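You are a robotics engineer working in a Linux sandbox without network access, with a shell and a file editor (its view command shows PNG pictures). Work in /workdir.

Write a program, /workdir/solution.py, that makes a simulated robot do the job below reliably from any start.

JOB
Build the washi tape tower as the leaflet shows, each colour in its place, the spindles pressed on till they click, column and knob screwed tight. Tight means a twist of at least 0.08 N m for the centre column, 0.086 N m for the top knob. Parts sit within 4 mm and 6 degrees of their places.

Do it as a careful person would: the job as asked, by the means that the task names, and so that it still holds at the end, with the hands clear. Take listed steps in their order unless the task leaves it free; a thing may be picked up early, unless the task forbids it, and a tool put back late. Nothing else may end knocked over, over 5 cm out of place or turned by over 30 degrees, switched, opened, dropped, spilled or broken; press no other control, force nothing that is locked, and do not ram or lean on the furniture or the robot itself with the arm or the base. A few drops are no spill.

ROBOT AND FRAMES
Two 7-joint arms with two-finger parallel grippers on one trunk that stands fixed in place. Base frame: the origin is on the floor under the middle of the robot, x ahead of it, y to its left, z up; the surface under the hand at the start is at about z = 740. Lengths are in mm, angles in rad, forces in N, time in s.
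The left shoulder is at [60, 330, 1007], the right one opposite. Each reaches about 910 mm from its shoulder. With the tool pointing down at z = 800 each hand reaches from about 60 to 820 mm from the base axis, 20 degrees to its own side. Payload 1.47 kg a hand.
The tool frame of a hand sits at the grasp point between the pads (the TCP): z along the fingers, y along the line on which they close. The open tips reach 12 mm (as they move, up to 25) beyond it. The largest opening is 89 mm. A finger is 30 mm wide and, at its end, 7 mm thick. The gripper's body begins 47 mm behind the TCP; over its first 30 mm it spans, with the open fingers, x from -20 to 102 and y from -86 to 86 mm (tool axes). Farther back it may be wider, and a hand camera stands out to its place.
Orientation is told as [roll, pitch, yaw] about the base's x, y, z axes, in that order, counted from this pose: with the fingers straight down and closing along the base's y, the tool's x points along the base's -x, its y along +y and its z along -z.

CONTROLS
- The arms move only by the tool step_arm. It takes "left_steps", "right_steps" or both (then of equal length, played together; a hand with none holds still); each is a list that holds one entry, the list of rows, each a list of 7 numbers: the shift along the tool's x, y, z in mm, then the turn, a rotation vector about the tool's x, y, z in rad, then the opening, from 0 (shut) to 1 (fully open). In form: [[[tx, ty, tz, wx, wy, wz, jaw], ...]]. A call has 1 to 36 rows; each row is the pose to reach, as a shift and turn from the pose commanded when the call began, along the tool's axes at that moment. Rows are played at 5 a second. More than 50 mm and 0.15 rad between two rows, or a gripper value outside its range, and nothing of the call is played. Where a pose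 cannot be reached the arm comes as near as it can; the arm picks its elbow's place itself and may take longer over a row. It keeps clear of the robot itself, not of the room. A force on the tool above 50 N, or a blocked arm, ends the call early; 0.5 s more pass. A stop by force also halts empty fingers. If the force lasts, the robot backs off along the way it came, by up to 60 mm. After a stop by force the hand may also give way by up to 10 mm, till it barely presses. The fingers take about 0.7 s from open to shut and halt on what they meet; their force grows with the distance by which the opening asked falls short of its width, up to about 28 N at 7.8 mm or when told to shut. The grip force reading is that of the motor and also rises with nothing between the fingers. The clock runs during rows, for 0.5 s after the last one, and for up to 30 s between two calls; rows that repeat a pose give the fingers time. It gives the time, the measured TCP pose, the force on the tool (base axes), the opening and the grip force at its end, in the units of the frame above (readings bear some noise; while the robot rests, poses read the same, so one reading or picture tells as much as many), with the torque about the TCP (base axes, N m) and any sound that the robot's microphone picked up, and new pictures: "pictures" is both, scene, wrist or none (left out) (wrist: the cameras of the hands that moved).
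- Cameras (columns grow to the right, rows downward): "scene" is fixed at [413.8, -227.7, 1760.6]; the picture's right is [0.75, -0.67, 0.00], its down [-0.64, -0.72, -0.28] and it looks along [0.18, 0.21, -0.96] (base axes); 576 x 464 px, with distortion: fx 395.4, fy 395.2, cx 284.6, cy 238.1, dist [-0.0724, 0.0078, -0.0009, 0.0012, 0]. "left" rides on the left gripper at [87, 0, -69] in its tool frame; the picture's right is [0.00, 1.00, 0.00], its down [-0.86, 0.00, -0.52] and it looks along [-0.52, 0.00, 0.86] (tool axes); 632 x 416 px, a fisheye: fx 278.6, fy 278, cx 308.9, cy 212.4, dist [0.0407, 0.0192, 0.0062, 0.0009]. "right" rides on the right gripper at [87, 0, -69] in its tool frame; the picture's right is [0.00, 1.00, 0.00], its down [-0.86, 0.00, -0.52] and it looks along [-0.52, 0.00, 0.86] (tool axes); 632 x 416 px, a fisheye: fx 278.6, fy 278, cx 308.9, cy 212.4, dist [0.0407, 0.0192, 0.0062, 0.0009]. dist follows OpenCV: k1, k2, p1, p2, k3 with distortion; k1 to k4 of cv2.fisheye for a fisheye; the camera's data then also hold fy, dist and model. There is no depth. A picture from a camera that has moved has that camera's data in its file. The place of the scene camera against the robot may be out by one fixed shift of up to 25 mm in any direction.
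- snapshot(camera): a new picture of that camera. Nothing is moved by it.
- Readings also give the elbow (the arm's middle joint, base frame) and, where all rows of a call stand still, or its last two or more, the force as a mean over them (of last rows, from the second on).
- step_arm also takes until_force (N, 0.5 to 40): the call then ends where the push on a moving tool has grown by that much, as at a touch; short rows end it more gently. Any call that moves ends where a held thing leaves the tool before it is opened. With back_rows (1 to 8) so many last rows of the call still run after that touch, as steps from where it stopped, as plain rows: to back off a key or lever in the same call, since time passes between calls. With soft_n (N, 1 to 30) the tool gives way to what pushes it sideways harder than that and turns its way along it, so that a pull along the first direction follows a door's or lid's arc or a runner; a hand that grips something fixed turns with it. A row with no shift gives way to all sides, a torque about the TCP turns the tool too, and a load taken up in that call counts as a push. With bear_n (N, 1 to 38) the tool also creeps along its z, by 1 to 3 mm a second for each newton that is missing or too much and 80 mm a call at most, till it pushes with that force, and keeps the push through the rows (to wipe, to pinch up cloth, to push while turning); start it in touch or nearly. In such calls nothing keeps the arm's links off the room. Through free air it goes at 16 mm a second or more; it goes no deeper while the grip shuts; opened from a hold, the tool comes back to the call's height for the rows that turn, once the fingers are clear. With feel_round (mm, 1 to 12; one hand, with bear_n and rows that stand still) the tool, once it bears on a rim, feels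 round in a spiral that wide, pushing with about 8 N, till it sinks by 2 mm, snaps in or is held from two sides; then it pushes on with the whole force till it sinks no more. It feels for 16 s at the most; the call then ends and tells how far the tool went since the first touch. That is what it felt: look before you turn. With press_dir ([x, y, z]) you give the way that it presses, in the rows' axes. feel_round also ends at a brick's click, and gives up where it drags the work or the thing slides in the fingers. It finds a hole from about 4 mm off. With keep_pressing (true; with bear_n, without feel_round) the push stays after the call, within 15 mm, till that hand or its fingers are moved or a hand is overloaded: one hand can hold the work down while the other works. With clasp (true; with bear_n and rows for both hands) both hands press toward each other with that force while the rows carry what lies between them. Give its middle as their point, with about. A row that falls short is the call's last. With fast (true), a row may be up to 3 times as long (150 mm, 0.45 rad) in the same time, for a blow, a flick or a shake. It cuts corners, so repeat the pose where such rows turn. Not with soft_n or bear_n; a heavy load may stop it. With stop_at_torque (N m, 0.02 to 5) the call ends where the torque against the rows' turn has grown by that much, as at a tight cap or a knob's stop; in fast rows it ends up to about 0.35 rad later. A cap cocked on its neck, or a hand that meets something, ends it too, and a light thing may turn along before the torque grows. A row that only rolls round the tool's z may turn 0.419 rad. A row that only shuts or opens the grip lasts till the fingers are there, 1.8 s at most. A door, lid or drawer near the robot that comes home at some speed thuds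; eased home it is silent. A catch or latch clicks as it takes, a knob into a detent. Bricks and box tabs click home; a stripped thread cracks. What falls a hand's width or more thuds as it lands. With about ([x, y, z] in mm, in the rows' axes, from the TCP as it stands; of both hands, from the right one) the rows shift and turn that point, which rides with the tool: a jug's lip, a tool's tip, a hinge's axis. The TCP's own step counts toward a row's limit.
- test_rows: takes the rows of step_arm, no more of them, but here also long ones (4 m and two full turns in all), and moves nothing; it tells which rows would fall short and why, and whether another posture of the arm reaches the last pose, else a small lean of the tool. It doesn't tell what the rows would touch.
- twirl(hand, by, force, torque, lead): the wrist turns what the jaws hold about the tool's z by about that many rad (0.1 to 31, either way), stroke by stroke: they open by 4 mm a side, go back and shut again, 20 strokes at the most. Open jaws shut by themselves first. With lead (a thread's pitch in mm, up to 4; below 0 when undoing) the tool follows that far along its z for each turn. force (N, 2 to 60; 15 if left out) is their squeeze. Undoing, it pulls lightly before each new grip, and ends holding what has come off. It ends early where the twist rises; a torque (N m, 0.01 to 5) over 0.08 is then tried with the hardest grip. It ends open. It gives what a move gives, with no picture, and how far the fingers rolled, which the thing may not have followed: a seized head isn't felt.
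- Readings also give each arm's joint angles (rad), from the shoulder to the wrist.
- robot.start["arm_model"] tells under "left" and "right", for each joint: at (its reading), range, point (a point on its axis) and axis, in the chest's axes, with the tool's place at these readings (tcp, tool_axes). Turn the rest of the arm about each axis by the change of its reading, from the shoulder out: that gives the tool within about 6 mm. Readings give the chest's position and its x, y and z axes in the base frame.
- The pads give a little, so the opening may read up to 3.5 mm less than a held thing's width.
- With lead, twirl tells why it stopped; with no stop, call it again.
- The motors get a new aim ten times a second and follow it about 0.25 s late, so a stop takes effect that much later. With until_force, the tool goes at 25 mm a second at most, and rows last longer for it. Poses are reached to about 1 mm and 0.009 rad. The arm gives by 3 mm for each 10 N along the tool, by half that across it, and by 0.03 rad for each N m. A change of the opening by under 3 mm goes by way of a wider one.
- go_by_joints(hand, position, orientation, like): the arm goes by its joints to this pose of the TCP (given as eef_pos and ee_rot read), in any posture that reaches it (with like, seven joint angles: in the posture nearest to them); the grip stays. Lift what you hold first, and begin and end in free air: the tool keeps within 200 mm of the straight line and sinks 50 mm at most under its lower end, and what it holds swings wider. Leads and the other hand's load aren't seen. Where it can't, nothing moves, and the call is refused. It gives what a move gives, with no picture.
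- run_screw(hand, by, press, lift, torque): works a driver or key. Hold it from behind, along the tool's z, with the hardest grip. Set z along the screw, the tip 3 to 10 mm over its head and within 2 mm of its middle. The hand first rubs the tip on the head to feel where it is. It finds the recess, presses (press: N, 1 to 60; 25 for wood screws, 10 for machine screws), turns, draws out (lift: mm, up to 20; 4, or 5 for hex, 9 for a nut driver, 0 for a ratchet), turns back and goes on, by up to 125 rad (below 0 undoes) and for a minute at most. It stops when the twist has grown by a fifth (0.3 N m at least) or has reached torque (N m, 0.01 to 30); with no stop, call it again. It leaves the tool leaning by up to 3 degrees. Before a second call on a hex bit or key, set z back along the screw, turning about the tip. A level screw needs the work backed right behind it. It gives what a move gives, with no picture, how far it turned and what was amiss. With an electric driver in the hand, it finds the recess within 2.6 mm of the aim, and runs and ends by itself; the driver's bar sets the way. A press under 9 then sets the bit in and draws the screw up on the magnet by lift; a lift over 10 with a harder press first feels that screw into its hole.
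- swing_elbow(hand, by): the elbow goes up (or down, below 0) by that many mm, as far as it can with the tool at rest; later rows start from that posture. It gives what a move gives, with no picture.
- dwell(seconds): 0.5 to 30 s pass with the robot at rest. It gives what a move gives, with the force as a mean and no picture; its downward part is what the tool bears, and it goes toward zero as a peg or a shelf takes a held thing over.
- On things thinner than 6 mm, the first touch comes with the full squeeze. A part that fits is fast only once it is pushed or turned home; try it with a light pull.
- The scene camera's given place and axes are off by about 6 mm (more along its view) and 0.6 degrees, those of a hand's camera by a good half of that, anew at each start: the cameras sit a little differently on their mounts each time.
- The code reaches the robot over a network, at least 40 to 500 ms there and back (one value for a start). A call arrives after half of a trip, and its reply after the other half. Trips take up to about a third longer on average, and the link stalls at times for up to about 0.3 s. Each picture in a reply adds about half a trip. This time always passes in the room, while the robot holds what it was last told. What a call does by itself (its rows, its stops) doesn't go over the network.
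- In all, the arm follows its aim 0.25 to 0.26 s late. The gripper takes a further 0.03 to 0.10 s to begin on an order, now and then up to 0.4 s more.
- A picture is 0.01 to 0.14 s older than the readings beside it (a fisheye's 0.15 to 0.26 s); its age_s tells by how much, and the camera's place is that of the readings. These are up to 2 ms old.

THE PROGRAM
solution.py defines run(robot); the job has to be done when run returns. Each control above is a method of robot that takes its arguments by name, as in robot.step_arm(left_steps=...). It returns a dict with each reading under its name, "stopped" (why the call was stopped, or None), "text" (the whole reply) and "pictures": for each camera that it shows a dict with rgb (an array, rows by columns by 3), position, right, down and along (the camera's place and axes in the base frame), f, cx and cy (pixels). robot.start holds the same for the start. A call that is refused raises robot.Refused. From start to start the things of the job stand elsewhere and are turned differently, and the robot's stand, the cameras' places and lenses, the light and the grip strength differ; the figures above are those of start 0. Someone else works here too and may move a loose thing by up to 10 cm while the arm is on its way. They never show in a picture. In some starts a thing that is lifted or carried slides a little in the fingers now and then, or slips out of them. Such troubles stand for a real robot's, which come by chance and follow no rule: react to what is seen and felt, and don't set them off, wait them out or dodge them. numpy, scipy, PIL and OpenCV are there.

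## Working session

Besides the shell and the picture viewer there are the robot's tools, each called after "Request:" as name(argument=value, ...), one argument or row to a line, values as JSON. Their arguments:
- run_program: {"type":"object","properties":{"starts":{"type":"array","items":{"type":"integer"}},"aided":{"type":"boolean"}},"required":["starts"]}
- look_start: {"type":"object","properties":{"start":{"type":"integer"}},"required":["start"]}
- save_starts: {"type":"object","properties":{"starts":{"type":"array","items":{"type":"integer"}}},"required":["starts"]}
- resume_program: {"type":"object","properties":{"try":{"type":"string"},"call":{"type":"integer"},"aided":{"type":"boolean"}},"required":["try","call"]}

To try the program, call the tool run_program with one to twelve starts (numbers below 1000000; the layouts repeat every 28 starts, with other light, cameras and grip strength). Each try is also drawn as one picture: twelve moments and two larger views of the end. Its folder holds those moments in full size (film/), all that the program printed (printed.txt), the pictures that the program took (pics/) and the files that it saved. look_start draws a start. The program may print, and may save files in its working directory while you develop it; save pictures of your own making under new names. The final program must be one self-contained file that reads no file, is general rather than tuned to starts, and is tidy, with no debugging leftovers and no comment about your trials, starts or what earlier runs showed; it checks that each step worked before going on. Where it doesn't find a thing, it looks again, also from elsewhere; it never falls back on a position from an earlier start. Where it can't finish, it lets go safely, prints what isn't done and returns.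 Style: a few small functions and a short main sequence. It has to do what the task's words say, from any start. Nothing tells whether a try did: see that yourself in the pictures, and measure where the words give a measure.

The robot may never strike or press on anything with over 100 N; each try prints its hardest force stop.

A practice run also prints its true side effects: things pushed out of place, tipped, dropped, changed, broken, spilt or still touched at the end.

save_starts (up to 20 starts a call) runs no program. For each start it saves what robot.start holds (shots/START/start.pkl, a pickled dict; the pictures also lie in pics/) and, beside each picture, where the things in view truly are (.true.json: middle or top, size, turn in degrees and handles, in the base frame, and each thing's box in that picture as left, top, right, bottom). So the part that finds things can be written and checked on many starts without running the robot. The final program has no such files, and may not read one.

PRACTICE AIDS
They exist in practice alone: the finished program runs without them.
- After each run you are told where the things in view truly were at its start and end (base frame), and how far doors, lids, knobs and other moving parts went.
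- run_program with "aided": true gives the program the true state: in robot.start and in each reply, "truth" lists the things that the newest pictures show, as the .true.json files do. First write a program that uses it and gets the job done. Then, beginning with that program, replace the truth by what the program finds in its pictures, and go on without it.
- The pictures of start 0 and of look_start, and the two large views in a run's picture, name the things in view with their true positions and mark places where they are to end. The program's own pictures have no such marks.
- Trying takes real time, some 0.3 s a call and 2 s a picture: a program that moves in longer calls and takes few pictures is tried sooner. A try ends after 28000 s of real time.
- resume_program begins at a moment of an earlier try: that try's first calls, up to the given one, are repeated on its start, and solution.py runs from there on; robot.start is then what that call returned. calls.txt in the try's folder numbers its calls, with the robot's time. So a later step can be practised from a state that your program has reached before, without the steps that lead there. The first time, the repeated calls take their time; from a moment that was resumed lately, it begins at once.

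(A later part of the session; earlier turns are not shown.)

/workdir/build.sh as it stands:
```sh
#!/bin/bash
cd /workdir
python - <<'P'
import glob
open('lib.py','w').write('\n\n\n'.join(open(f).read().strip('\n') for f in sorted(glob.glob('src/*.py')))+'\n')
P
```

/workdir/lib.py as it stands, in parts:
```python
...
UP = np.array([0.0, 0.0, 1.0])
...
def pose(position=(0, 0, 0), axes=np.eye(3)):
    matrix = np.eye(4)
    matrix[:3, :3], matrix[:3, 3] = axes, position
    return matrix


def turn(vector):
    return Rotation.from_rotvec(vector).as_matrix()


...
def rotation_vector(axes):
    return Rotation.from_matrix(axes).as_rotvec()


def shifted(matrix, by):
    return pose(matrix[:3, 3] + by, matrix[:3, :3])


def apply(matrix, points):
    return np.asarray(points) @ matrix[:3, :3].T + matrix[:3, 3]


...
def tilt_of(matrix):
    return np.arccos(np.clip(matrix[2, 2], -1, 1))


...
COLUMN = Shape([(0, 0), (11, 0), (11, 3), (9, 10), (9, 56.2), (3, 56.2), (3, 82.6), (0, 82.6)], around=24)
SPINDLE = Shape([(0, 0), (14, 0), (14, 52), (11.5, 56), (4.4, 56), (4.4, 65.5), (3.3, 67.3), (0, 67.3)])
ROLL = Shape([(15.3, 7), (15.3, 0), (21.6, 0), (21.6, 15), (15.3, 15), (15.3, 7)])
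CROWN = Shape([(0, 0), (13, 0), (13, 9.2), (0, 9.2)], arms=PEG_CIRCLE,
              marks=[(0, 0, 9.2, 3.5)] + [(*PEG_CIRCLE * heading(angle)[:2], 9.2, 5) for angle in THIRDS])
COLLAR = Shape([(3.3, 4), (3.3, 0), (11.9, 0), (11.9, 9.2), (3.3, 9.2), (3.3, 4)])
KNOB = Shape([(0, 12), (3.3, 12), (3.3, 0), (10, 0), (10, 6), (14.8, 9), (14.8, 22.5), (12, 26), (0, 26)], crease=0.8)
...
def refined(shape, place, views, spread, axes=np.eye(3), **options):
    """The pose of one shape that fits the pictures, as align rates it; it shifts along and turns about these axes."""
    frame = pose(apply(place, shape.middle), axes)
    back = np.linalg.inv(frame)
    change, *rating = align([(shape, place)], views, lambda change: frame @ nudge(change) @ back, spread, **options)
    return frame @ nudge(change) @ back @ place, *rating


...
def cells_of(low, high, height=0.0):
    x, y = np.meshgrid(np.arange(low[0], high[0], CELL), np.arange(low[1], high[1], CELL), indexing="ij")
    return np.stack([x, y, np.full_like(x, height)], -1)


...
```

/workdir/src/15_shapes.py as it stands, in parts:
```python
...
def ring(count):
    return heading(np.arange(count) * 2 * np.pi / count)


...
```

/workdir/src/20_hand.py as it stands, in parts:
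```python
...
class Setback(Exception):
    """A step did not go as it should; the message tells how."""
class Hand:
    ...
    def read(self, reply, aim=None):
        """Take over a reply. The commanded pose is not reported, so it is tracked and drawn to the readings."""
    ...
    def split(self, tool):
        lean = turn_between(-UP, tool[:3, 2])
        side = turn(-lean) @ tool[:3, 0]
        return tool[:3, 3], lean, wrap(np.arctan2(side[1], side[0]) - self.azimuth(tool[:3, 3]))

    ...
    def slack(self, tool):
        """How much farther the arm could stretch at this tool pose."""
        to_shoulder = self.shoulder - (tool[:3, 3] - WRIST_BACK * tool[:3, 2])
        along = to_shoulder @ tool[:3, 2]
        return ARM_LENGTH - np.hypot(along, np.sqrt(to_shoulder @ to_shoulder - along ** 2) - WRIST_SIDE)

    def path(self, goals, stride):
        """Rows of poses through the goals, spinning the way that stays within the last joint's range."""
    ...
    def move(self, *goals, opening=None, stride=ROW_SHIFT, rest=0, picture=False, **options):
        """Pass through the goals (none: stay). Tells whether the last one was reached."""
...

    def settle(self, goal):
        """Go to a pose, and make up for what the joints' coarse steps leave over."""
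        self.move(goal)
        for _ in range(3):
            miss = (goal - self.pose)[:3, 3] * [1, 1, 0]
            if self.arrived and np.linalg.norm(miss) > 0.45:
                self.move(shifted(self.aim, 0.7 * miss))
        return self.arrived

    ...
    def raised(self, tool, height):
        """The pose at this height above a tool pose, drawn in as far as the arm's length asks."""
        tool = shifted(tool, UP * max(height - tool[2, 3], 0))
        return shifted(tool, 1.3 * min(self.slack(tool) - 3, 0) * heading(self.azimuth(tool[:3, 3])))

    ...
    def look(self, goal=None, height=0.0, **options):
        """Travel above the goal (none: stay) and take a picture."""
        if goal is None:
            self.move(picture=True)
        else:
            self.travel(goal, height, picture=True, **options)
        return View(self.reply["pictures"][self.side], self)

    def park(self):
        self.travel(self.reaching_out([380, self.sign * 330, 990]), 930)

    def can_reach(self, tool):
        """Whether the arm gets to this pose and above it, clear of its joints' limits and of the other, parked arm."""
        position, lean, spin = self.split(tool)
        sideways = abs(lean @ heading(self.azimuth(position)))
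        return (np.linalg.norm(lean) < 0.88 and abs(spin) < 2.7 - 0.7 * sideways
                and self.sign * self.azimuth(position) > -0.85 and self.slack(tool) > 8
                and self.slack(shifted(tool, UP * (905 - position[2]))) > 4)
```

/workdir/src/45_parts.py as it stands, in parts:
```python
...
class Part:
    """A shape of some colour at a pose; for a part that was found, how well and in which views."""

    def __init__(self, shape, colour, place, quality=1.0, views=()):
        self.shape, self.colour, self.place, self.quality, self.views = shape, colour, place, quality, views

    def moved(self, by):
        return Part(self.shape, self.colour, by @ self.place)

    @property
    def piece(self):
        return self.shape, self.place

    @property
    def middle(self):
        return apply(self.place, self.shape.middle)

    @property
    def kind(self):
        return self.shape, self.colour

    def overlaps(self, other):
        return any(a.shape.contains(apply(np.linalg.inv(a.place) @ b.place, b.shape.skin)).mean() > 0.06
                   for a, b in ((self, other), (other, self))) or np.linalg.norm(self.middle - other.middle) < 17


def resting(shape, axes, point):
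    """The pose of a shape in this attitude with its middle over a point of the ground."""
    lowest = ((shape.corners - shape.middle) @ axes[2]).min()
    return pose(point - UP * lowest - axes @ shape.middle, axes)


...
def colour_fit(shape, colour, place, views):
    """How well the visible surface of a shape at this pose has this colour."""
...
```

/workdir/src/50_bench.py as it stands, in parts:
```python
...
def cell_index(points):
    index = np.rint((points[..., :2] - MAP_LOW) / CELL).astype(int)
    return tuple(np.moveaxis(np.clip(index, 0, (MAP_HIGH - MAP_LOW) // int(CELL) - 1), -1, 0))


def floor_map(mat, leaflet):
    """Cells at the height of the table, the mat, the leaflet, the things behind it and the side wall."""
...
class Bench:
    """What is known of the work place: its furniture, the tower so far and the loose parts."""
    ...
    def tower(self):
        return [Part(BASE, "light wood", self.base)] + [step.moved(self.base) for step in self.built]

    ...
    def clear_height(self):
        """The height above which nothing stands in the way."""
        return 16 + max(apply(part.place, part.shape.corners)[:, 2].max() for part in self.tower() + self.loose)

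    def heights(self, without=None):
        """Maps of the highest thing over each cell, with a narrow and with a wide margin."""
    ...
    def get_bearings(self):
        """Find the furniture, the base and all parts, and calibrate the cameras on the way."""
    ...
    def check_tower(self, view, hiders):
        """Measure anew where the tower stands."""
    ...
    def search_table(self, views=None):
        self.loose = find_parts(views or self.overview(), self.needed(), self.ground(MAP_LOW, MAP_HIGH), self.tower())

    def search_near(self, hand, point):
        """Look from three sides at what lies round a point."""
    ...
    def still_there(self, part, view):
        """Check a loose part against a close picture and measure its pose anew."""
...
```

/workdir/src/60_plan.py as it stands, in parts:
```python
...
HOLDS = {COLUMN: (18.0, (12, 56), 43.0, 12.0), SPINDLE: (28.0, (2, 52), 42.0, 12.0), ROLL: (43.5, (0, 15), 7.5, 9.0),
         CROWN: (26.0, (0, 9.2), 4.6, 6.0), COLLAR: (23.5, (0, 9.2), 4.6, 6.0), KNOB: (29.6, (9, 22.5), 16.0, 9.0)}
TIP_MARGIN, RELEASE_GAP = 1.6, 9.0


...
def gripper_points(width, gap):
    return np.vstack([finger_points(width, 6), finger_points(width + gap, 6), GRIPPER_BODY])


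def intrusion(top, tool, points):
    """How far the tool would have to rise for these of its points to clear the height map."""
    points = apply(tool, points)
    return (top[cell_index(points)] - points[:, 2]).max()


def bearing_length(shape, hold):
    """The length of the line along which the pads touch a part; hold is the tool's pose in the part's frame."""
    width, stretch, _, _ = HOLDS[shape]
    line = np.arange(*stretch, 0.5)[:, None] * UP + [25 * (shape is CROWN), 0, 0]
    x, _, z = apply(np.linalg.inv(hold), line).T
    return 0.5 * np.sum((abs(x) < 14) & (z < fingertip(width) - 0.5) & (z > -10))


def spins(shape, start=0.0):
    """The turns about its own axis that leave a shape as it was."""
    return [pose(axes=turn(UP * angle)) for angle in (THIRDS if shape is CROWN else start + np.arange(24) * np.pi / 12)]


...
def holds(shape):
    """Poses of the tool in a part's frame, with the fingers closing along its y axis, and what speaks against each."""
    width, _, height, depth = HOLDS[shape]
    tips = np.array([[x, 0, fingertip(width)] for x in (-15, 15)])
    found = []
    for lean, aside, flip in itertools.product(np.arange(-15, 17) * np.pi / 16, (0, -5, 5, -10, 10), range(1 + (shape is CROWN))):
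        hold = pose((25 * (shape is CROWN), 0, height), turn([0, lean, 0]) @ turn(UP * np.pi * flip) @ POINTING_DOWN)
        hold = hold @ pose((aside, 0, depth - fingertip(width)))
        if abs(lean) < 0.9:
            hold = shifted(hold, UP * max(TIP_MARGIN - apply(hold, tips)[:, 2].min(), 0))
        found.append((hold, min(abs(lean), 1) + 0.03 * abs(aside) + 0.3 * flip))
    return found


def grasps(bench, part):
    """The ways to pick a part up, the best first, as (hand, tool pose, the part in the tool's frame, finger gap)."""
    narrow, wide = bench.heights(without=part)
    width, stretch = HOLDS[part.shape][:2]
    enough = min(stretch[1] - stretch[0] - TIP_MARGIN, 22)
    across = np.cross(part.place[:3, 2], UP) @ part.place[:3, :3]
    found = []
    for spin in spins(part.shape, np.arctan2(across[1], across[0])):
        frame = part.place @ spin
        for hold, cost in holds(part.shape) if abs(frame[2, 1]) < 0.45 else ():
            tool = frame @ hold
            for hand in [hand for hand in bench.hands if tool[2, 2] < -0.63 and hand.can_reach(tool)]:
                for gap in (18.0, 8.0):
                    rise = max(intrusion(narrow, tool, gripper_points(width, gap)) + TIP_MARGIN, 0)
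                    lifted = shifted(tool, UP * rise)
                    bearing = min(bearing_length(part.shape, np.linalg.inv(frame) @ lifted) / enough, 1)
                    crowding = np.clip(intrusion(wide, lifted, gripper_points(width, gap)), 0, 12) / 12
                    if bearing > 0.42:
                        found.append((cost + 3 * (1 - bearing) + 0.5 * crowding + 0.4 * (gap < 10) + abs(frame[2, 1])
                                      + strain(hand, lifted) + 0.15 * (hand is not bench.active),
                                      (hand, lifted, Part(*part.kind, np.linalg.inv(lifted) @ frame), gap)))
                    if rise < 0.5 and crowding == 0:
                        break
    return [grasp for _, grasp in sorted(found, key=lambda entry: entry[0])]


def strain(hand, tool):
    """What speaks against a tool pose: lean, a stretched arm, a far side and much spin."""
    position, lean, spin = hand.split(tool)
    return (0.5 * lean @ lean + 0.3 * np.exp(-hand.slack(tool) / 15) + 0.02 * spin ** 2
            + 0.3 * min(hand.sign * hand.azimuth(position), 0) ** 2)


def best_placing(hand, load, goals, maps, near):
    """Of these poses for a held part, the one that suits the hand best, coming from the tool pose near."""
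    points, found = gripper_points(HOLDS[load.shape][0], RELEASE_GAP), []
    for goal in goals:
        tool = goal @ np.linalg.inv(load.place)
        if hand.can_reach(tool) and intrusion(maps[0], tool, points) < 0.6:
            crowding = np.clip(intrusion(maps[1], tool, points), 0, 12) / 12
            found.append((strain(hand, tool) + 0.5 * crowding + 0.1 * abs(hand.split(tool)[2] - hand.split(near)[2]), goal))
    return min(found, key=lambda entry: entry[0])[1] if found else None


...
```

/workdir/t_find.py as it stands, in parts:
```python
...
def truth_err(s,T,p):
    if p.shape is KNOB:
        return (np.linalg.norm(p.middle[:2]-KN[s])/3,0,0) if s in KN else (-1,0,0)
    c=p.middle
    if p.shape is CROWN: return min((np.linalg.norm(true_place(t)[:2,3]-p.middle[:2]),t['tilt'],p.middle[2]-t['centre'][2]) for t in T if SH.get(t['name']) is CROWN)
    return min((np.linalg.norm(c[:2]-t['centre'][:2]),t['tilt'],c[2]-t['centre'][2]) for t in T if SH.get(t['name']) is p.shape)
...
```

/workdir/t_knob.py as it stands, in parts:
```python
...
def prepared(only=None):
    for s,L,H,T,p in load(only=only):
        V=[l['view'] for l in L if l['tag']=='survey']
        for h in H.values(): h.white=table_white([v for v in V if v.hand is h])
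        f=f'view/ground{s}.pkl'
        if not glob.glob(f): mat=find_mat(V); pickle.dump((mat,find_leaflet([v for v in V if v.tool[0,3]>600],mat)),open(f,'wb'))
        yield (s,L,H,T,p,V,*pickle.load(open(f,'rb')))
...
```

```bash
cd /workdir && python - <<'E'
s=open('src/60_plan.py').read()
s=s.replace("TIP_MARGIN, RELEASE_GAP = 1.6, 9.0","TIP_MARGIN, RELEASE_GAP = 1.6, 9.0\nSCREWED = {COLUMN: 0.16, KNOB: 0.2}  # the twist to which they are tightened, N m")
s=s.replace('''        found.append((hold, min(abs(lean), 1) + 0.03 * abs(aside) + 0.3 * flip))''','''        if lean or not aside or shape not in SCREWED:
            found.append((hold, min(abs(lean), 1) + 0.03 * abs(aside) + 0.3 * flip))''')
s=s.replace('''def grasps(bench, part):''','''def grasps(bench, part, maps):''').replace("    narrow, wide = bench.heights(without=part)\n","    narrow, wide = maps\n")
i=s.index('def best_placing')
s=s[:i]+'''def best_placing(hand, load, goals, seat, maps, near):
    """Of these poses for a held part, the one that suits the hand best, coming from the tool pose near.

    On its seat a part takes less lean, and one that is to be screwed on must be in line with the wrist."""
    points, found = gripper_points(HOLDS[load.shape][0], RELEASE_GAP), []
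    hold = np.linalg.inv(load.place)
    if seat and (hold[2, 2] > -0.79 or load.shape in SCREWED and (hold[2, 2] > -0.9988 or abs(load.place[0, 3]) > 2.5)):
        return None
    for goal in goals:
        tool = goal @ hold
        if hand.can_reach(tool) and intrusion(maps[0], tool, points) < 0.6:
            crowding = np.clip(intrusion(maps[1], tool, points), 0, 12) / 12
            found.append((strain(hand, tool) + 0.5 * crowding + 0.1 * abs(hand.split(tool)[2] - hand.split(near)[2]), goal))
    return min(found, key=lambda entry: entry[0])[1] if found else None


def free_spots(bench, part):
    """Points of level ground that both hands reach well, as far as can be from other things."""
    cells = bench.floor[cell_index(cells_of((360, -140), (580, 141))[::10, ::10])].reshape(-1, 3)
    around = bench.floor[cell_index(cells[:, None] + (75 if part.shape is CROWN else 40) * ring(8))]
    cells = cells[np.ptp(around[..., 2], axis=1) == 0]
    room = np.min([np.linalg.norm((cells - other.middle)[:, :2], axis=1) - other.shape.radius - other.shape.arms
                   - 0.3 * other.shape.height for other in bench.tower() + bench.loose if other is not part], axis=0)
    return cells[np.argsort(0.1 * abs(cells[:, 1]) - np.minimum(room, 110))[:3]]


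def destinations(bench, part, step):
    """Sets of poses to which a part may go, the most wanted first, each with the step that it would finish.

    After the step's seat come free spots, where the part is put as nearly upright as one grip allows."""
    if step and step.kind == part.kind:
        yield [bench.base @ step.place @ spin for spin in spins(step.shape)], step
    spots = free_spots(bench, part)
    for tilts in ((0,), (-np.pi / 2, np.pi / 2), (np.pi,)):
        yield [resting(part.shape, turn(UP * angle) @ turn([0, tilt, 0]), spot)
               for spot in spots for tilt in tilts for angle in np.arange(16) * np.pi / 8], None


def plan_grasp(bench, part, step):
    """The best grasp among those that get the part to the most wanted destination, or None."""
    maps = bench.heights(without=part)
    choices = grasps(bench, part, maps)
    for goals, seat in destinations(bench, part, step):
        tried = set()
        for hand, tool, load, gap in choices:
            key = hand, (load.place.round(1) + 0).tobytes()
            if key not in tried and best_placing(hand, load, goals, seat, maps, tool) is not None:
                return hand, tool, load, gap
            tried.add(key)
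    return None


def plan_placing(bench, hand, step):
    """The pose to which the hand takes what it holds, and the step that this finishes, if any."""
    maps = bench.heights()
    for goals, seat in destinations(bench, hand.load, step):
        goal = best_placing(hand, hand.load, goals, seat, maps, hand.pose)
        if goal is not None:
            return goal, seat
    raise Setback(f"there is no place for the {hand.load.shape.name} as it is held")
'''
open('src/60_plan.py','w').write(s)
s=open('src/20_hand.py').read()
s=s.replace('''    def settle(self, goal):
        """Go to a pose, and make up for what the joints' coarse steps leave over."""
        self.move(goal)
        for _ in range(3):
            miss = (goal - self.pose)[:3, 3] * [1, 1, 0]''','''    def settle(self, goal, point):
        """Go to a pose, and make up for what the joints' coarse steps leave over at a point of the tool's frame."""
        self.move(goal)
        for _ in range(3):
            miss = (apply(goal, point) - apply(self.pose, point)) * [1, 1, 0]''')
open('src/20_hand.py','w').write(s)
E
cat > src/70_act.py <<'E'
# ---------------------------------------------------------------- handling

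# For each shape: the heights over the base's foot at which it meets the tips that it has to go over,
# and how far past a tip it must get to be on it.
ENTRIES = {COLUMN: ((36.0,), 5.0), SPINDLE: ((36.0,), 5.0), ROLL: ((80.0,), 7.0), CROWN: ((106.6, 91.3), 4.0),
           COLLAR: ((106.6,), 4.0), KNOB: ((106.6,), 1.9)}
SIDESTEPS = [pose(offset) for offset in [0 * UP, *1.1 * ring(6)[[0, 3, 1, 4, 2, 5]], *2.1 * ring(12)[1::2]]]
TWISTS = [pose(axes=turn(UP * angle)) for angle in (0, 0.025, -0.025, 0.05, -0.05)]


def choose_part(bench, step):
    """The part to take up next for a step, with a grasp; a neighbour that is in the way goes first."""
    if all(part.kind != step.kind for part in bench.loose):
        bench.search_table()
    parts = sorted((part for part in bench.loose if part.kind == step.kind),
                   key=lambda part: 200 * tilt_of(part.place) + np.linalg.norm(part.middle - bench.base[:3, 3]))
    if not parts:
        raise Setback(f"the {step.name} is not to be seen")
    neighbours = sorted(bench.loose, key=lambda other: np.linalg.norm(other.middle - parts[0].middle))[1:3]
    for part in parts + neighbours:
        grasp = plan_grasp(bench, part, step)
        if grasp:
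            return part, grasp
    bench.search_table()
    raise Setback(f"the fingers cannot get at the {step.name}")


def pick_up(bench, step):
    """Look at the chosen part from close by, grip it and check the grip."""
    part, (hand, tool, load, gap) = choose_part(bench, step)
    width, planned, middle = HOLDS[part.shape][0], part.place, part.middle
    view = bench.use(hand).look(tool, bench.clear_height() + 25, opening=width + gap)
    if not bench.still_there(part, view):
        bench.search_near(hand, middle)
        raise Setback(f"the {part.name} is not where it was")
    if np.linalg.norm(part.middle - middle) > 4:
        raise Setback(f"the {part.name} has shifted")
    tool = part.place @ np.linalg.inv(planned) @ tool
    frame = tool @ load.place
    tool = shifted(tool, UP * max(intrusion(bench.heights(part)[0], tool, gripper_points(width, gap)) + TIP_MARGIN, 0))
    if hand.move(hand.raised(tool, hand.aim[2, 3] - 10), tool, until_force=7):
        hand.move(opening=0)
    if not width - 5 < hand.width < width + 2:
        hand.move(opening=width + gap)
        bench.search_near(hand, middle)
        raise Setback(f"the fingers did not get hold of the {part.name}")
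    held = np.linalg.inv(hand.pose) @ frame
    lean = rotation_vector(held[:3, :3] @ load.place[:3, :3].T) * [0, 1, 0]
    hand.load = Part(*part.kind, pose(held[:3, 3] * [1, 0, 1], turn(lean) @ load.place[:3, :3]))
    bench.loose.remove(part)


def check_load(hand, view):
    """Measure how the part sits in the fingers, in case it has slid or swung."""
    load, axes = hand.load, hand.pose[:3, :3]
    place = hand.pose @ load.place

    def attempt(start, spread):
        start, support, _ = refined(load.shape, start, [view], spread, axes, reaches=(4, 3, 2, 2))
        return support * np.sqrt(colour_fit(*load.kind, start, [view])), start

    kept = attempt(place, [0.5, 0.2, 0.1, 0.003, 0.005, 0.003])
    pads = hand.pose @ pose(UP * 16)
    slid = max((attempt(shifted(pads @ pose(axes=turn([0, swing, 0])) @ np.linalg.inv(pads) @ place, -UP * drop),
                        [2, 0.2, 3, 0.003, 0.1, 0.003]) for drop in (0, 4, 9) for swing in (0, -0.2, 0.2)),
               key=lambda found: found[0])
    quality, place = kept if kept[0] > 0.85 * slid[0] else slid
    if quality < 0.2:
        raise Setback(f"the {load.name} is not in the fingers as it should be")
    load.place = np.linalg.inv(hand.pose) @ place


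def lower(hand, by, force, stride):
    """Let the held part down until it is that much lower or meets something."""
    hand.move(shifted(hand.aim, -UP * by), until_force=force, stride=stride)
    if hand.width < HOLDS[hand.load.shape][0] - 5:
        raise Setback(f"the {hand.load.name} slipped out")


def height_over(hand, goal):
    return (hand.pose @ hand.load.place - goal)[2, 3]


def approach(hand, goal, height):
    """Bring the held part straight down to this height over its goal."""
    tool = goal @ np.linalg.inv(hand.load.place)
    if not hand.move(hand.raised(tool, hand.aim[2, 3] - 10), shifted(tool, UP * height), until_force=7):
        raise Setback(f"the {hand.load.name} met something on its way down")


def thread_on(hand, goal, entry, depth, search):
    """Lower the held part over a tip at this height above its goal, feeling round if it lands on the rim."""
    hold = np.linalg.inv(hand.load.place)
    for offset in search:
        hand.settle(shifted(goal @ offset @ hold, UP * (entry + 2)), hand.load.place[:3, 3])
        lower(hand, depth + 4.5, 3, 0.8)
        if height_over(hand, goal) < entry - depth:
            return goal @ offset
    raise Setback(f"the {hand.load.name} does not go on")


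def press_home(hand, goal):
    """Slide the held part down to its seat; a spindle has to click there."""
    snaps = hand.load.shape is SPINDLE
    for force in (12, 16, 22) if snaps else (4, 6, 9):
        lower(hand, height_over(hand, goal) + (0.4 * force if snaps else 1.5), force, 1.5 if snaps else 3)
        if "snap" in hand.reply["text"] if snaps else height_over(hand, goal) < 1.5:
            return
    raise Setback(f"the {hand.load.name} does not go home")


def screw_tight(hand, goal):
    """Turn the held part down its thread until the twist rises to its torque."""
    lower(hand, height_over(hand, goal), 3, 0.8)
    load, hand.load, turned = hand.load, None, 0.0
    for _ in range(4):
        reply = hand.read(hand.robot.twirl(hand=hand.side, by=25, lead=1, force=25, torque=SCREWED[load.shape]))
        turned += reply["fingers rolled"]
        if "torque" in (reply["stopped"] or "") and turned > 2 * np.pi:
            return
    raise Setback(f"the {load.name} does not get tight")


def release(bench, hand):
    hand.load = None
    hand.move(opening=hand.width + RELEASE_GAP)
    hand.move(hand.raised(hand.aim, bench.clear_height() + 25))


def put_down(bench, hand, step):
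    """Take the held part to its seat and fit it there, or else to a free spot."""
    load = hand.load
    goal, seat = plan_placing(bench, hand, step)
    tool, on_base = goal @ np.linalg.inv(load.place), np.linalg.inv(bench.base) @ goal
    hang = max(25, *(-(apply(load.place, load.shape.corners) @ axes[2, :3]).min() for axes in (tool, hand.pose)))
    view = hand.look(tool, bench.clear_height() + hang)
    check_load(hand, view)
    if seat:
        bench.check_tower(view, [load.moved(hand.pose).piece])
        goal = bench.base @ on_base
    if best_placing(hand, load, [goal], seat, bench.heights(), hand.pose) is None:
        raise Setback(f"the {load.name} has shifted in the fingers")
    if seat:
        entries, depth = ENTRIES[load.shape]
        approach(hand, goal, entries[0] - seat.place[2, 3] + 5)
        for entry, search in zip(entries, (SIDESTEPS, TWISTS)):
            goal = thread_on(hand, goal, entry - seat.place[2, 3], depth, search)
        (screw_tight if load.shape in SCREWED else press_home)(hand, goal)
        bench.built.append(seat)
    else:
        approach(hand, goal, 4)
        lower(hand, 6, 2.5, 1)
        bench.loose.append(Part(*load.kind, goal))
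    release(bench, hand)


def recover(bench):
    """After a setback, find out whether the part is still in the fingers, and else where it went."""
    hand = bench.active
    if hand.load:
        hand.move(opening=0)
        if hand.width < 5:
            hand.load = None
            bench.search_near(hand, hand.pose[:3, 3])
E
cat > src/80_main.py <<'E'
# ---------------------------------------------------------------- the job

def carry_out(bench, step):
    """Get the step's part onto its seat, by way of free spots where one grip will not do."""
    failures = 0
    for _ in range(14):
        try:
            if not bench.active.load:
                pick_up(bench, step)
                failures = 0
            put_down(bench, bench.active, step if failures < 2 else None)
        except Setback as setback:
            print(f"{step.name}: {setback}")
            failures += 1
            recover(bench)
        if step in bench.built:
            return
    raise Setback(f"the {step.name} could not be fitted")


def run(robot):
    bench = Bench(robot)
    try:
        bench.get_bearings()
        for step in STEPS:
            carry_out(bench, step)
        print("The tower is built.")
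    except Setback as setback:
        print(f"Stopped: {setback}. Not done: {', '.join(step.name for step in STEPS if step not in bench.built)}.")
    bench.active.park()
E
python - <<'E'
s=open('/workdir/src/45_parts.py').read()
s=s.replace('''    @property
    def piece(self):''','''    @property
    def name(self):
        return f"{self.colour} roll" if self.shape is ROLL else self.shape.name

    @property
    def piece(self):''')
open('/workdir/src/45_parts.py','w').write(s)
E
./build.sh
cat > t_plan.py <<'E'
from t_knob import *
class R:
    start=pickle.load(open('shots/0/start.pkl','rb'))
import os
for s,L,H,T,p,V,mat,lf in prepared(only=[int(a) for a in sys.argv[1:]]):
    b=Bench(R); b.base=p; b.mat=mat; b.floor=floor_map(mat,lf); b.active=b.hands[0]
    f=f'view/loose{s}.pkl'
    if not os.path.exists(f):
        b.search_table(V); pickle.dump([(c.shape.name,c.colour,c.place,c.quality) for c in b.loose],open(f,'wb'))
    b.loose=[Part(getattr(lib,n.upper()),c,pl,q) for n,c,pl,q in pickle.load(open(f,'rb'))]
    print('start',s,len(b.loose),'minq %.2f'%min(c.quality for c in b.loose),'maxerr',np.round(sorted(truth_err(s,T,c)[0] for c in b.loose)[-2:],1))
    b.search_table=lambda:None
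    for step in STEPS:
        for k in range(6):
            t=time.time()
            try: part,(h,tool,load,gap)=choose_part(b,step)
            except Setback as e: print('  FAIL',e); break
            b.loose.remove(part); b.active=h; h.pose=tool; h.load=load
            goal,seat=plan_placing(b,h,step); hold=np.linalg.inv(load.place); t2=goal@hold
            lam=np.degrees(np.arccos(np.clip(-hold[2,2],-1,1))); bl=bearing_length(part.shape,hold)
            if lam>1 or not seat or gap<10 or time.time()-t>3 or (part.shape is ROLL and bl<11):
                print(f'  {part.name:12s} {part.middle.round()} t{np.degrees(tilt_of(part.place)):.0f} {h.side[0]} lam{lam:.0f} bear{bl} gap{gap} tooltilt{np.degrees(np.linalg.norm(h.split(tool)[1])):.0f} spin{h.split(tool)[2]:.1f}>{h.split(t2)[2]:.1f} slack{h.slack(tool):.0f}>{h.slack(t2):.0f}', 'SEAT' if seat else f'spot {goal[:3,3].round()} t{np.degrees(tilt_of(goal)):.0f}',f'{time.time()-t:.1f}s')
            if seat: b.built.append(seat); break
            b.loose.append(Part(*load.kind,goal))
        else: print('  LOOP',step.name)
        if step not in b.built: b.built.append(step); b.loose.remove([q for q in b.loose if q.kind==step.kind][0])
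E
(OMP_NUM_THREADS=1 python t_plan.py 1 2 4 5 6 8 > /tmp/a.txt 2>&1 &  OMP_NUM_THREADS=1 python t_plan.py 9 10 12 19 21 23 24 > /tmp/b.txt 2>&1; wait; cat /tmp/a.txt /tmp/b.txt)
```

```text
start 1 16 minq 0.34 maxerr [0.9 1.2]
  column       [ 779. -238.  790.] t0 r lam11 bear24.5 gap18.0 tooltilt11 spin-0.1>-0.0 slack48>328 spot [360.   0. 740.] t0 0.4s
  spindle      [ 428. -146.  754.] t90 r lam45 bear10.0 gap18.0 tooltilt47 spin-0.6>-0.4 slack449>74 spot [360.   0. 740.] t0 0.4s
  red roll     [829. 343. 749.] t2 l lam23 bear12.0 gap18.0 tooltilt21 spin0.2>-1.1 slack33>100 SEAT 0.3s
  blue roll    [765.  26. 756.] t0 l lam22 bear12.0 gap18.0 tooltilt22 spin0.1>0.0 slack41>198 SEAT 0.4s
start 2 16 minq 0.37 maxerr [1.2 1.6]
  purple roll  [746.   8. 756.] t0 l lam11 bear10.0 gap18.0 tooltilt11 spin-0.0>-1.2 slack17>19 SEAT 0.5s
  green roll   [743. 241. 756.] t0 l lam11 bear12.0 gap18.0 tooltilt11 spin-0.0>-0.3 slack76>30 SEAT 0.7s
  red roll     [765. -81. 756.] t0 r lam11 bear12.0 gap18.0 tooltilt11 spin-0.1>-0.4 slack17>175 SEAT 0.6s
  white roll   [555. 327. 748.] t0 l lam11 bear12.0 gap18.0 tooltilt11 spin-0.0>2.3 slack187>17 SEAT 1.0s
  black roll   [365.  63. 748.] t0 l lam11 bear12.0 gap18.0 tooltilt11 spin0.3>0.3 slack358>40 SEAT 1.0s
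  blue roll    [641.  87. 756.] t0 l lam11 bear12.0 gap18.0 tooltilt11 spin0.0>-0.1 slack135>30 SEAT 1.2s
start 4 16 minq 0.50 maxerr [0.9 7.1]
  green roll   [800. 239. 751.] t15 l lam34 bear10.5 gap18.0 tooltilt19 spin-0.1>-0.2 slack51>210 SEAT 0.4s
  pink roll    [447. 241. 753.] t15 l lam11 bear12.0 gap18.0 tooltilt4 spin0.2>2.2 slack355>20 SEAT 1.3s
  knob         [809. 129. 757.] t122 l lam169 bear10.0 gap18.0 tooltilt47 spin0.3>0.3 slack100>185 spot [420.  -0. 766.] t180 0.4s
  knob         [420.   0. 753.] t180 l lam180 bear13.5 gap18.0 tooltilt0 spin0.1>-0.0 slack237>237 spot [420.  -0. 766.] t180 3.9s
  knob         [420.   0. 753.] t180 l lam180 bear13.5 gap18.0 tooltilt0 spin0.2>0.3 slack237>237 spot [420.  -0. 766.] t180 3.4s
  knob         [420.   0. 753.] t180 l lam180 bear13.5 gap18.0 tooltilt0 spin0.1>-0.0 slack237>237 spot [420.  -0. 766.] t180 3.7s
  knob         [420.   0. 753.] t180 l lam180 bear13.5 gap18.0 tooltilt0 spin0.2>0.3 slack237>237 spot [420.  -0. 766.] t180 3.7s
  knob         [420.   0. 753.] t180 l lam180 bear13.5 gap18.0 tooltilt0 spin0.1>-0.0 slack237>237 spot [420.  -0. 766.] t180 3.7s
  LOOP knob
start 5 16 minq 0.40 maxerr [1.3 1.6]
  yellow roll  [ 508. -142.  757.] t0 l lam0 bear12.5 gap18.0 tooltilt0 spin0.3>0.5 slack74>335 spot [400. 140. 740.] t0 7.0s
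  spindle      [ 413. -246.  754.] t90 r lam45 bear23.0 gap18.0 tooltilt45 spin-0.4>-0.1 slack484>142 spot [ 380. -140.  740.] t0 0.3s
  spindle      [ 406. -352.  753.] t90 r lam45 bear20.0 gap18.0 tooltilt45 spin0.1>-0.1 slack494>140 spot [ 380. -140.  740.] t0 0.4s
  red roll     [500. 175. 752.] t15 l lam11 bear11.0 gap18.0 tooltilt4 spin-1.4>2.5 slack263>25 SEAT 1.1s
  blue roll    [391.  35. 748.] t0 r lam0 bear12.5 gap18.0 tooltilt0 spin-0.1>-0.2 slack232>314 spot [ 400. -100.  740.] t0 1.1s
  blue roll    [ 400. -100.  748.] t0 r lam0 bear12.5 gap18.0 tooltilt0 spin0.1>0.2 slack314>314 spot [ 400. -100.  740.] t0 0.8s
  blue roll    [ 400. -100.  748.] t0 r lam0 bear12.5 gap18.0 tooltilt0 spin-0.1>-0.2 slack314>314 spot [ 400. -100.  740.] t0 0.8s
  blue roll    [ 400. -100.  748.] t0 r lam0 bear12.5 gap18.0 tooltilt0 spin0.1>0.2 slack314>314 spot [ 400. -100.  740.] t0 0.9s
  blue roll    [ 400. -100.  748.] t0 r lam0 bear12.5 gap18.0 tooltilt0 spin-0.1>-0.2 slack314>314 spot [ 400. -100.  740.] t0 1.1s
  blue roll    [ 400. -100.  748.] t0 r lam0 bear12.5 gap18.0 tooltilt0 spin0.1>0.2 slack314>314 spot [ 400. -100.  740.] t0 1.1s
  LOOP white roll
  orange roll  [733. -27. 756.] t0 r lam11 bear12.0 gap18.0 tooltilt11 spin-0.1>-0.1 slack27>122 SEAT 0.6s
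  black roll   [821. 200. 747.] t0 l lam22 bear12.0 gap18.0 tooltilt22 spin-0.1>-0.1 slack36>23 SEAT 0.2s
  yellow roll  [400. 140. 748.] t0 l lam11 bear12.0 gap18.0 tooltilt11 spin0.2>0.6 slack374>22 SEAT 0.7s
start 6 16 minq 0.41 maxerr [0.7 0.9]
  spindle      [ 550. -355.  774.] t0 r lam11 bear21.5 gap18.0 tooltilt11 spin0.1>-0.0 slack283>62 SEAT 0.7s
  green roll   [851. 255. 748.] t0 l lam23 bear12.0 gap18.0 tooltilt22 spin-0.1>0.0 slack13>198 SEAT 0.2s
  blue roll    [762. 126. 756.] t0 l lam11 bear12.0 gap18.0 tooltilt11 spin-0.1>0.0 slack33>150 SEAT 0.4s
  knob         [811.  60. 757.] t128 l lam158 bear10.0 gap18.0 tooltilt30 spin0.4>0.3 slack41>139 spot [420.  -0. 766.] t180 0.3s
  knob         [420.   0. 753.] t180 l lam180 bear13.5 gap18.0 tooltilt0 spin0.1>-0.0 slack237>237 spot [420.  -0. 766.] t180 3.5s
  knob         [420.   0. 753.] t180 l lam180 bear13.5 gap18.0 tooltilt0 spin0.2>0.3 slack237>237 spot [420.  -0. 766.] t180 3.7s
  knob         [420.   0. 753.] t180 l lam180 bear13.5 gap18.0 tooltilt0 spin0.1>-0.0 slack237>237 spot [420.  -0. 766.] t180 3.4s
  knob         [420.   0. 753.] t180 l lam180 bear13.5 gap18.0 tooltilt0 spin0.2>0.3 slack237>237 spot [420.  -0. 766.] t180 3.1s
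  knob         [420.   0. 753.] t180 l lam180 bear13.5 gap18.0 tooltilt0 spin0.1>-0.0 slack237>237 spot [420.  -0. 766.] t180 3.1s
  LOOP knob
start 8 16 minq 0.39 maxerr [1.1 2.3]
  green roll   [803. 245. 747.] t0 l lam11 bear12.0 gap18.0 tooltilt11 spin0.1>0.2 slack16>62 SEAT 0.4s
  red roll     [579. 163. 756.] t21 l lam11 bear11.0 gap18.0 tooltilt9 spin-1.2>2.5 slack195>26 SEAT 1.5s
  black roll   [694. 223. 747.] t0 l lam23 bear12.0 gap18.0 tooltilt22 spin0.1>0.2 slack165>22 SEAT 0.8s
  yellow roll  [708.  62. 761.] t1 l lam11 bear12.0 gap18.0 tooltilt11 spin0.1>0.6 slack64>22 SEAT 0.8s
start 9 16 minq 0.47 maxerr [1.1 1.5]
  column       [ 675. -231.  790.] t0 l lam34 bear26.5 gap18.0 tooltilt34 spin-0.1>-0.1 slack23>470 spot [360. 100. 740.] t0 0.8s
  spindle      [ 745. -102.  783.] t0 r lam11 bear21.5 gap18.0 tooltilt11 spin0.1>-1.0 slack52>37 SEAT 0.3s
  spindle      [ 520. -242.  783.] t0 r lam11 bear21.5 gap18.0 tooltilt11 spin0.1>-0.0 slack305>19 SEAT 0.5s
  purple roll  [638. 179. 757.] t0 l lam11 bear12.0 gap18.0 tooltilt11 spin0.0>-0.0 slack167>23 SEAT 0.8s
  pink roll    [500.  76. 754.] t16 l lam11 bear12.0 gap18.0 tooltilt5 spin0.5>2.6 slack246>16 SEAT 1.6s
  orange roll  [887. 323. 748.] t0 l lam34 bear10.5 gap18.0 tooltilt34 spin-0.1>-0.9 slack20>96 SEAT 0.2s
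  black roll   [707. 195. 757.] t0 l lam11 bear12.0 gap18.0 tooltilt11 spin0.1>-0.0 slack103>21 SEAT 0.5s
  knob         [ 665. -335.  753.] t180 r lam180 bear13.5 gap18.0 tooltilt0 spin-0.1>0.0 slack120>236 spot [420.   0. 766.] t180 1.5s
  knob         [420.   0. 753.] t180 r lam180 bear13.5 gap18.0 tooltilt0 spin0.0>0.0 slack236>236 spot [420.   0. 766.] t180 2.8s
  knob         [420.   0. 753.] t180 r lam180 bear13.5 gap18.0 tooltilt0 spin0.0>0.0 slack236>236 spot [420.   0. 766.] t180 3.5s
  knob         [420.   0. 753.] t180 r lam180 bear13.5 gap18.0 tooltilt0 spin0.0>0.0 slack236>236 spot [420.   0. 766.] t180 3.5s
  knob         [420.   0. 753.] t180 r lam180 bear13.5 gap18.0 tooltilt0 spin0.0>0.0 slack236>236 spot [420.   0. 766.] t180 3.6s
  knob         [420.   0. 753.] t180 r lam180 bear13.5 gap18.0 tooltilt0 spin0.0>0.0 slack236>236 spot [420.   0. 766.] t180 3.3s
  LOOP knob
start 10 16 minq 0.49 maxerr [1.4 1.9]
  column       [ 567. -436.  750.] t93 r lam90 bear27.0 gap18.0 tooltilt3 spin-1.4>-1.2 slack204>278 spot [322.  16. 751.] t90 1.1s
  column       [360.   0. 751.] t90 r lam45 bear17.0 gap18.0 tooltilt45 spin1.9>0.3 slack178>72 spot [360.   0. 740.] t0 1.0s
  spindle      [ 473. -147.  754.] t91 r lam45 bear22.5 gap18.0 tooltilt46 spin-0.4>-0.4 slack405>81 spot [360.   0. 740.] t0 0.3s
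  green roll   [798. 195. 757.] t0 l lam11 bear11.0 gap18.0 tooltilt11 spin-0.0>0.2 slack19>35 SEAT 0.3s
  orange roll  [825. -22. 756.] t0 r lam34 bear10.5 gap18.0 tooltilt34 spin-0.0>0.1 slack25>250 SEAT 0.3s
  black roll   [628. 268. 746.] t4 l lam0 bear10.0 gap18.0 tooltilt4 spin1.4>1.8 slack157>74 SEAT 1.4s
  blue roll    [632. 164. 757.] t0 l lam11 bear12.0 gap18.0 tooltilt11 spin0.1>0.2 slack168>28 SEAT 1.0s
  yellow roll  [759. 100. 757.] t0 l lam11 bear12.0 gap18.0 tooltilt11 spin0.0>-0.4 slack29>67 SEAT 0.5s
start 12 16 minq 0.40 maxerr [1.1 1.2]
  column       [ 779. -179.  790.] t0 r lam11 bear24.5 gap18.0 tooltilt11 spin-0.0>-0.0 slack39>314 spot [380.   0. 740.] t0 0.5s
  green roll   [744. 363. 752.] t17 l lam0 bear9.0 gap18.0 tooltilt17 spin-1.5>-0.4 slack41>43 SEAT 0.7s
  collar       [694. -49. 754.] t0 r lam11 bear6.5 gap18.0 tooltilt11 spin-0.0>-0.1 slack71>30 SEAT 1.0s
  knob         [ 543. -222.  761.] t1 r lam0 bear13.5 gap18.0 tooltilt1 spin-0.1>0.0 slack226>236 spot [420.   0. 740.] t0 1.2s
start 19 16 minq 0.46 maxerr [0.8 0.9]
  column       [774.  32. 790.] t0 l lam23 bear25.0 gap18.0 tooltilt23 spin-0.1>-0.2 slack44>460 spot [360. 140. 740.] t0 0.4s
  spindle      [ 339. -114.  774.] t0 r lam11 bear21.5 gap18.0 tooltilt11 spin-0.0>-2.1 slack317>25 SEAT 0.8s
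  knob         [ 747. -116.  761.] t2 r lam11 bear13.5 gap18.0 tooltilt13 spin-0.3>-0.4 slack59>283 spot [420.   0. 740.] t0 0.7s
start 21 16 minq 0.45 maxerr [0.9 1.1]
  column       [ 834. -211.  750.] t92 r lam112 bear21.5 gap18.0 tooltilt21 spin-0.1>-0.0 slack25>369 spot [331. -29. 751.] t90 0.2s
  column       [360.   0. 751.] t90 l lam45 bear17.0 gap18.0 tooltilt45 spin-1.5>-1.5 slack245>264 spot [360.  40. 740.] t0 0.7s
  spindle      [ 716. -332.  754.] t90 r lam90 bear24.0 gap18.0 tooltilt0 spin1.6>1.4 slack69>354 spot [ 367. -109.  754.] t90 1.1s
  spindle      [ 380. -140.  754.] t90 r lam45 bear23.0 gap18.0 tooltilt45 spin1.5>1.4 slack327>276 spot [ 380. -140.  740.] t0 0.6s
  spindle      [ 380. -140.  774.] t0 r lam11 bear21.5 gap18.0 tooltilt11 spin0.1>0.2 slack401>61 SEAT 0.9s
  red roll     [755. -75. 757.] t0 r lam11 bear12.0 gap18.0 tooltilt11 spin0.1>-0.0 slack24>55 SEAT 0.6s
start 23 16 minq 0.38 maxerr [1.  2.1]
  spindle      [ 419. -152.  754.] t90 r lam45 bear23.0 gap18.0 tooltilt45 spin-0.5>-0.4 slack448>82 spot [360.   0. 740.] t0 0.3s
  purple roll  [393.  92. 748.] t0 l lam11 bear12.0 gap18.0 tooltilt11 spin0.2>0.1 slack354>39 SEAT 0.9s
  green roll   [801. 215. 752.] t14 l lam34 bear10.5 gap18.0 tooltilt26 spin-0.5>-0.2 slack30>210 SEAT 0.4s
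  knob         [ 793. -111.  755.] t79 r lam101 bear13.5 gap18.0 tooltilt22 spin-0.2>-0.3 slack44>276 spot [408.  -5. 755.] t90 0.3s
  knob         [420.   0. 755.] t90 r lam90 bear13.5 gap18.0 tooltilt0 spin-0.3>-0.3 slack234>234 spot [408.  -5. 755.] t90 2.3s
  knob         [420.   0. 755.] t90 r lam90 bear13.5 gap18.0 tooltilt0 spin-0.3>-0.3 slack234>234 spot [408.  -5. 755.] t90 2.6s
  knob         [420.   0. 755.] t90 r lam90 bear13.5 gap18.0 tooltilt0 spin-0.3>-0.3 slack234>234 spot [408.  -5. 755.] t90 2.6s
  knob         [420.   0. 755.] t90 r lam90 bear13.5 gap18.0 tooltilt0 spin-0.3>-0.3 slack234>234 spot [408.  -5. 755.] t90 2.4s
  knob         [420.   0. 755.] t90 r lam90 bear13.5 gap18.0 tooltilt0 spin-0.3>-0.3 slack234>234 spot [408.  -5. 755.] t90 2.0s
  LOOP knob
start 24 16 minq 0.42 maxerr [0.7 2.2]
  column       [795.  74. 790.] t0 r lam34 bear26.5 gap18.0 tooltilt34 spin0.1>0.1 slack16>443 spot [380. -80. 740.] t0 0.5s
  column       [380. -80. 781.] t0 r lam0 bear24.0 gap18.0 tooltilt0 spin0.1>0.1 slack317>317 spot [380. -80. 740.] t0 0.9s
  column       [380. -80. 781.] t0 r lam0 bear24.0 gap18.0 tooltilt0 spin0.1>0.1 slack317>317 spot [380. -80. 740.] t0 0.9s
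  column       [380. -80. 781.] t0 r lam0 bear24.0 gap18.0 tooltilt0 spin0.1>0.1 slack317>317 spot [380. -80. 740.] t0 0.9s
  column       [380. -80. 781.] t0 r lam0 bear24.0 gap18.0 tooltilt0 spin0.1>0.1 slack317>317 spot [380. -80. 740.] t0 0.9s
  column       [380. -80. 781.] t0 r lam0 bear24.0 gap18.0 tooltilt0 spin0.1>0.1 slack317>317 spot [380. -80. 740.] t0 0.9s
  LOOP column
  spindle      [660. -61. 780.] t0 r lam11 bear21.5 gap18.0 tooltilt11 spin0.0>0.6 slack116>29 SEAT 1.1s
  spindle      [ 613. -151.  783.] t0 r lam23 bear22.0 gap18.0 tooltilt22 spin-0.0>0.5 slack237>28 SEAT 1.1s
  purple roll  [517. 265. 756.] t0 l lam11 bear12.0 gap18.0 tooltilt11 spin-0.1>2.0 slack220>22 SEAT 1.0s
  green roll   [847. 411. 748.] t0 l lam23 bear12.0 gap18.0 tooltilt22 spin0.1>0.2 slack16>176 SEAT 0.3s
  pink roll    [ 542. -118.  756.] t0 l lam11 bear12.0 gap18.0 tooltilt11 spin0.2>0.2 slack106>44 SEAT 1.3s
  orange roll  [818. 157. 757.] t0 l lam23 bear12.0 gap18.0 tooltilt22 spin-0.1>-1.2 slack32>63 SEAT 0.3s
  black roll   [736. 429. 748.] t0 l lam11 bear12.0 gap18.0 tooltilt11 spin0.0>-0.1 slack81>44 SEAT 0.5s
  blue roll    [757. 179. 757.] t0 l lam11 bear12.0 gap18.0 tooltilt11 spin0.3>0.2 slack49>129 SEAT 0.4s
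  crown        [ 744. -302.  745.] t0 r lam11 bear6.5 gap18.0 tooltilt11 spin0.5>-0.6 slack97>39 SEAT 0.1s
```

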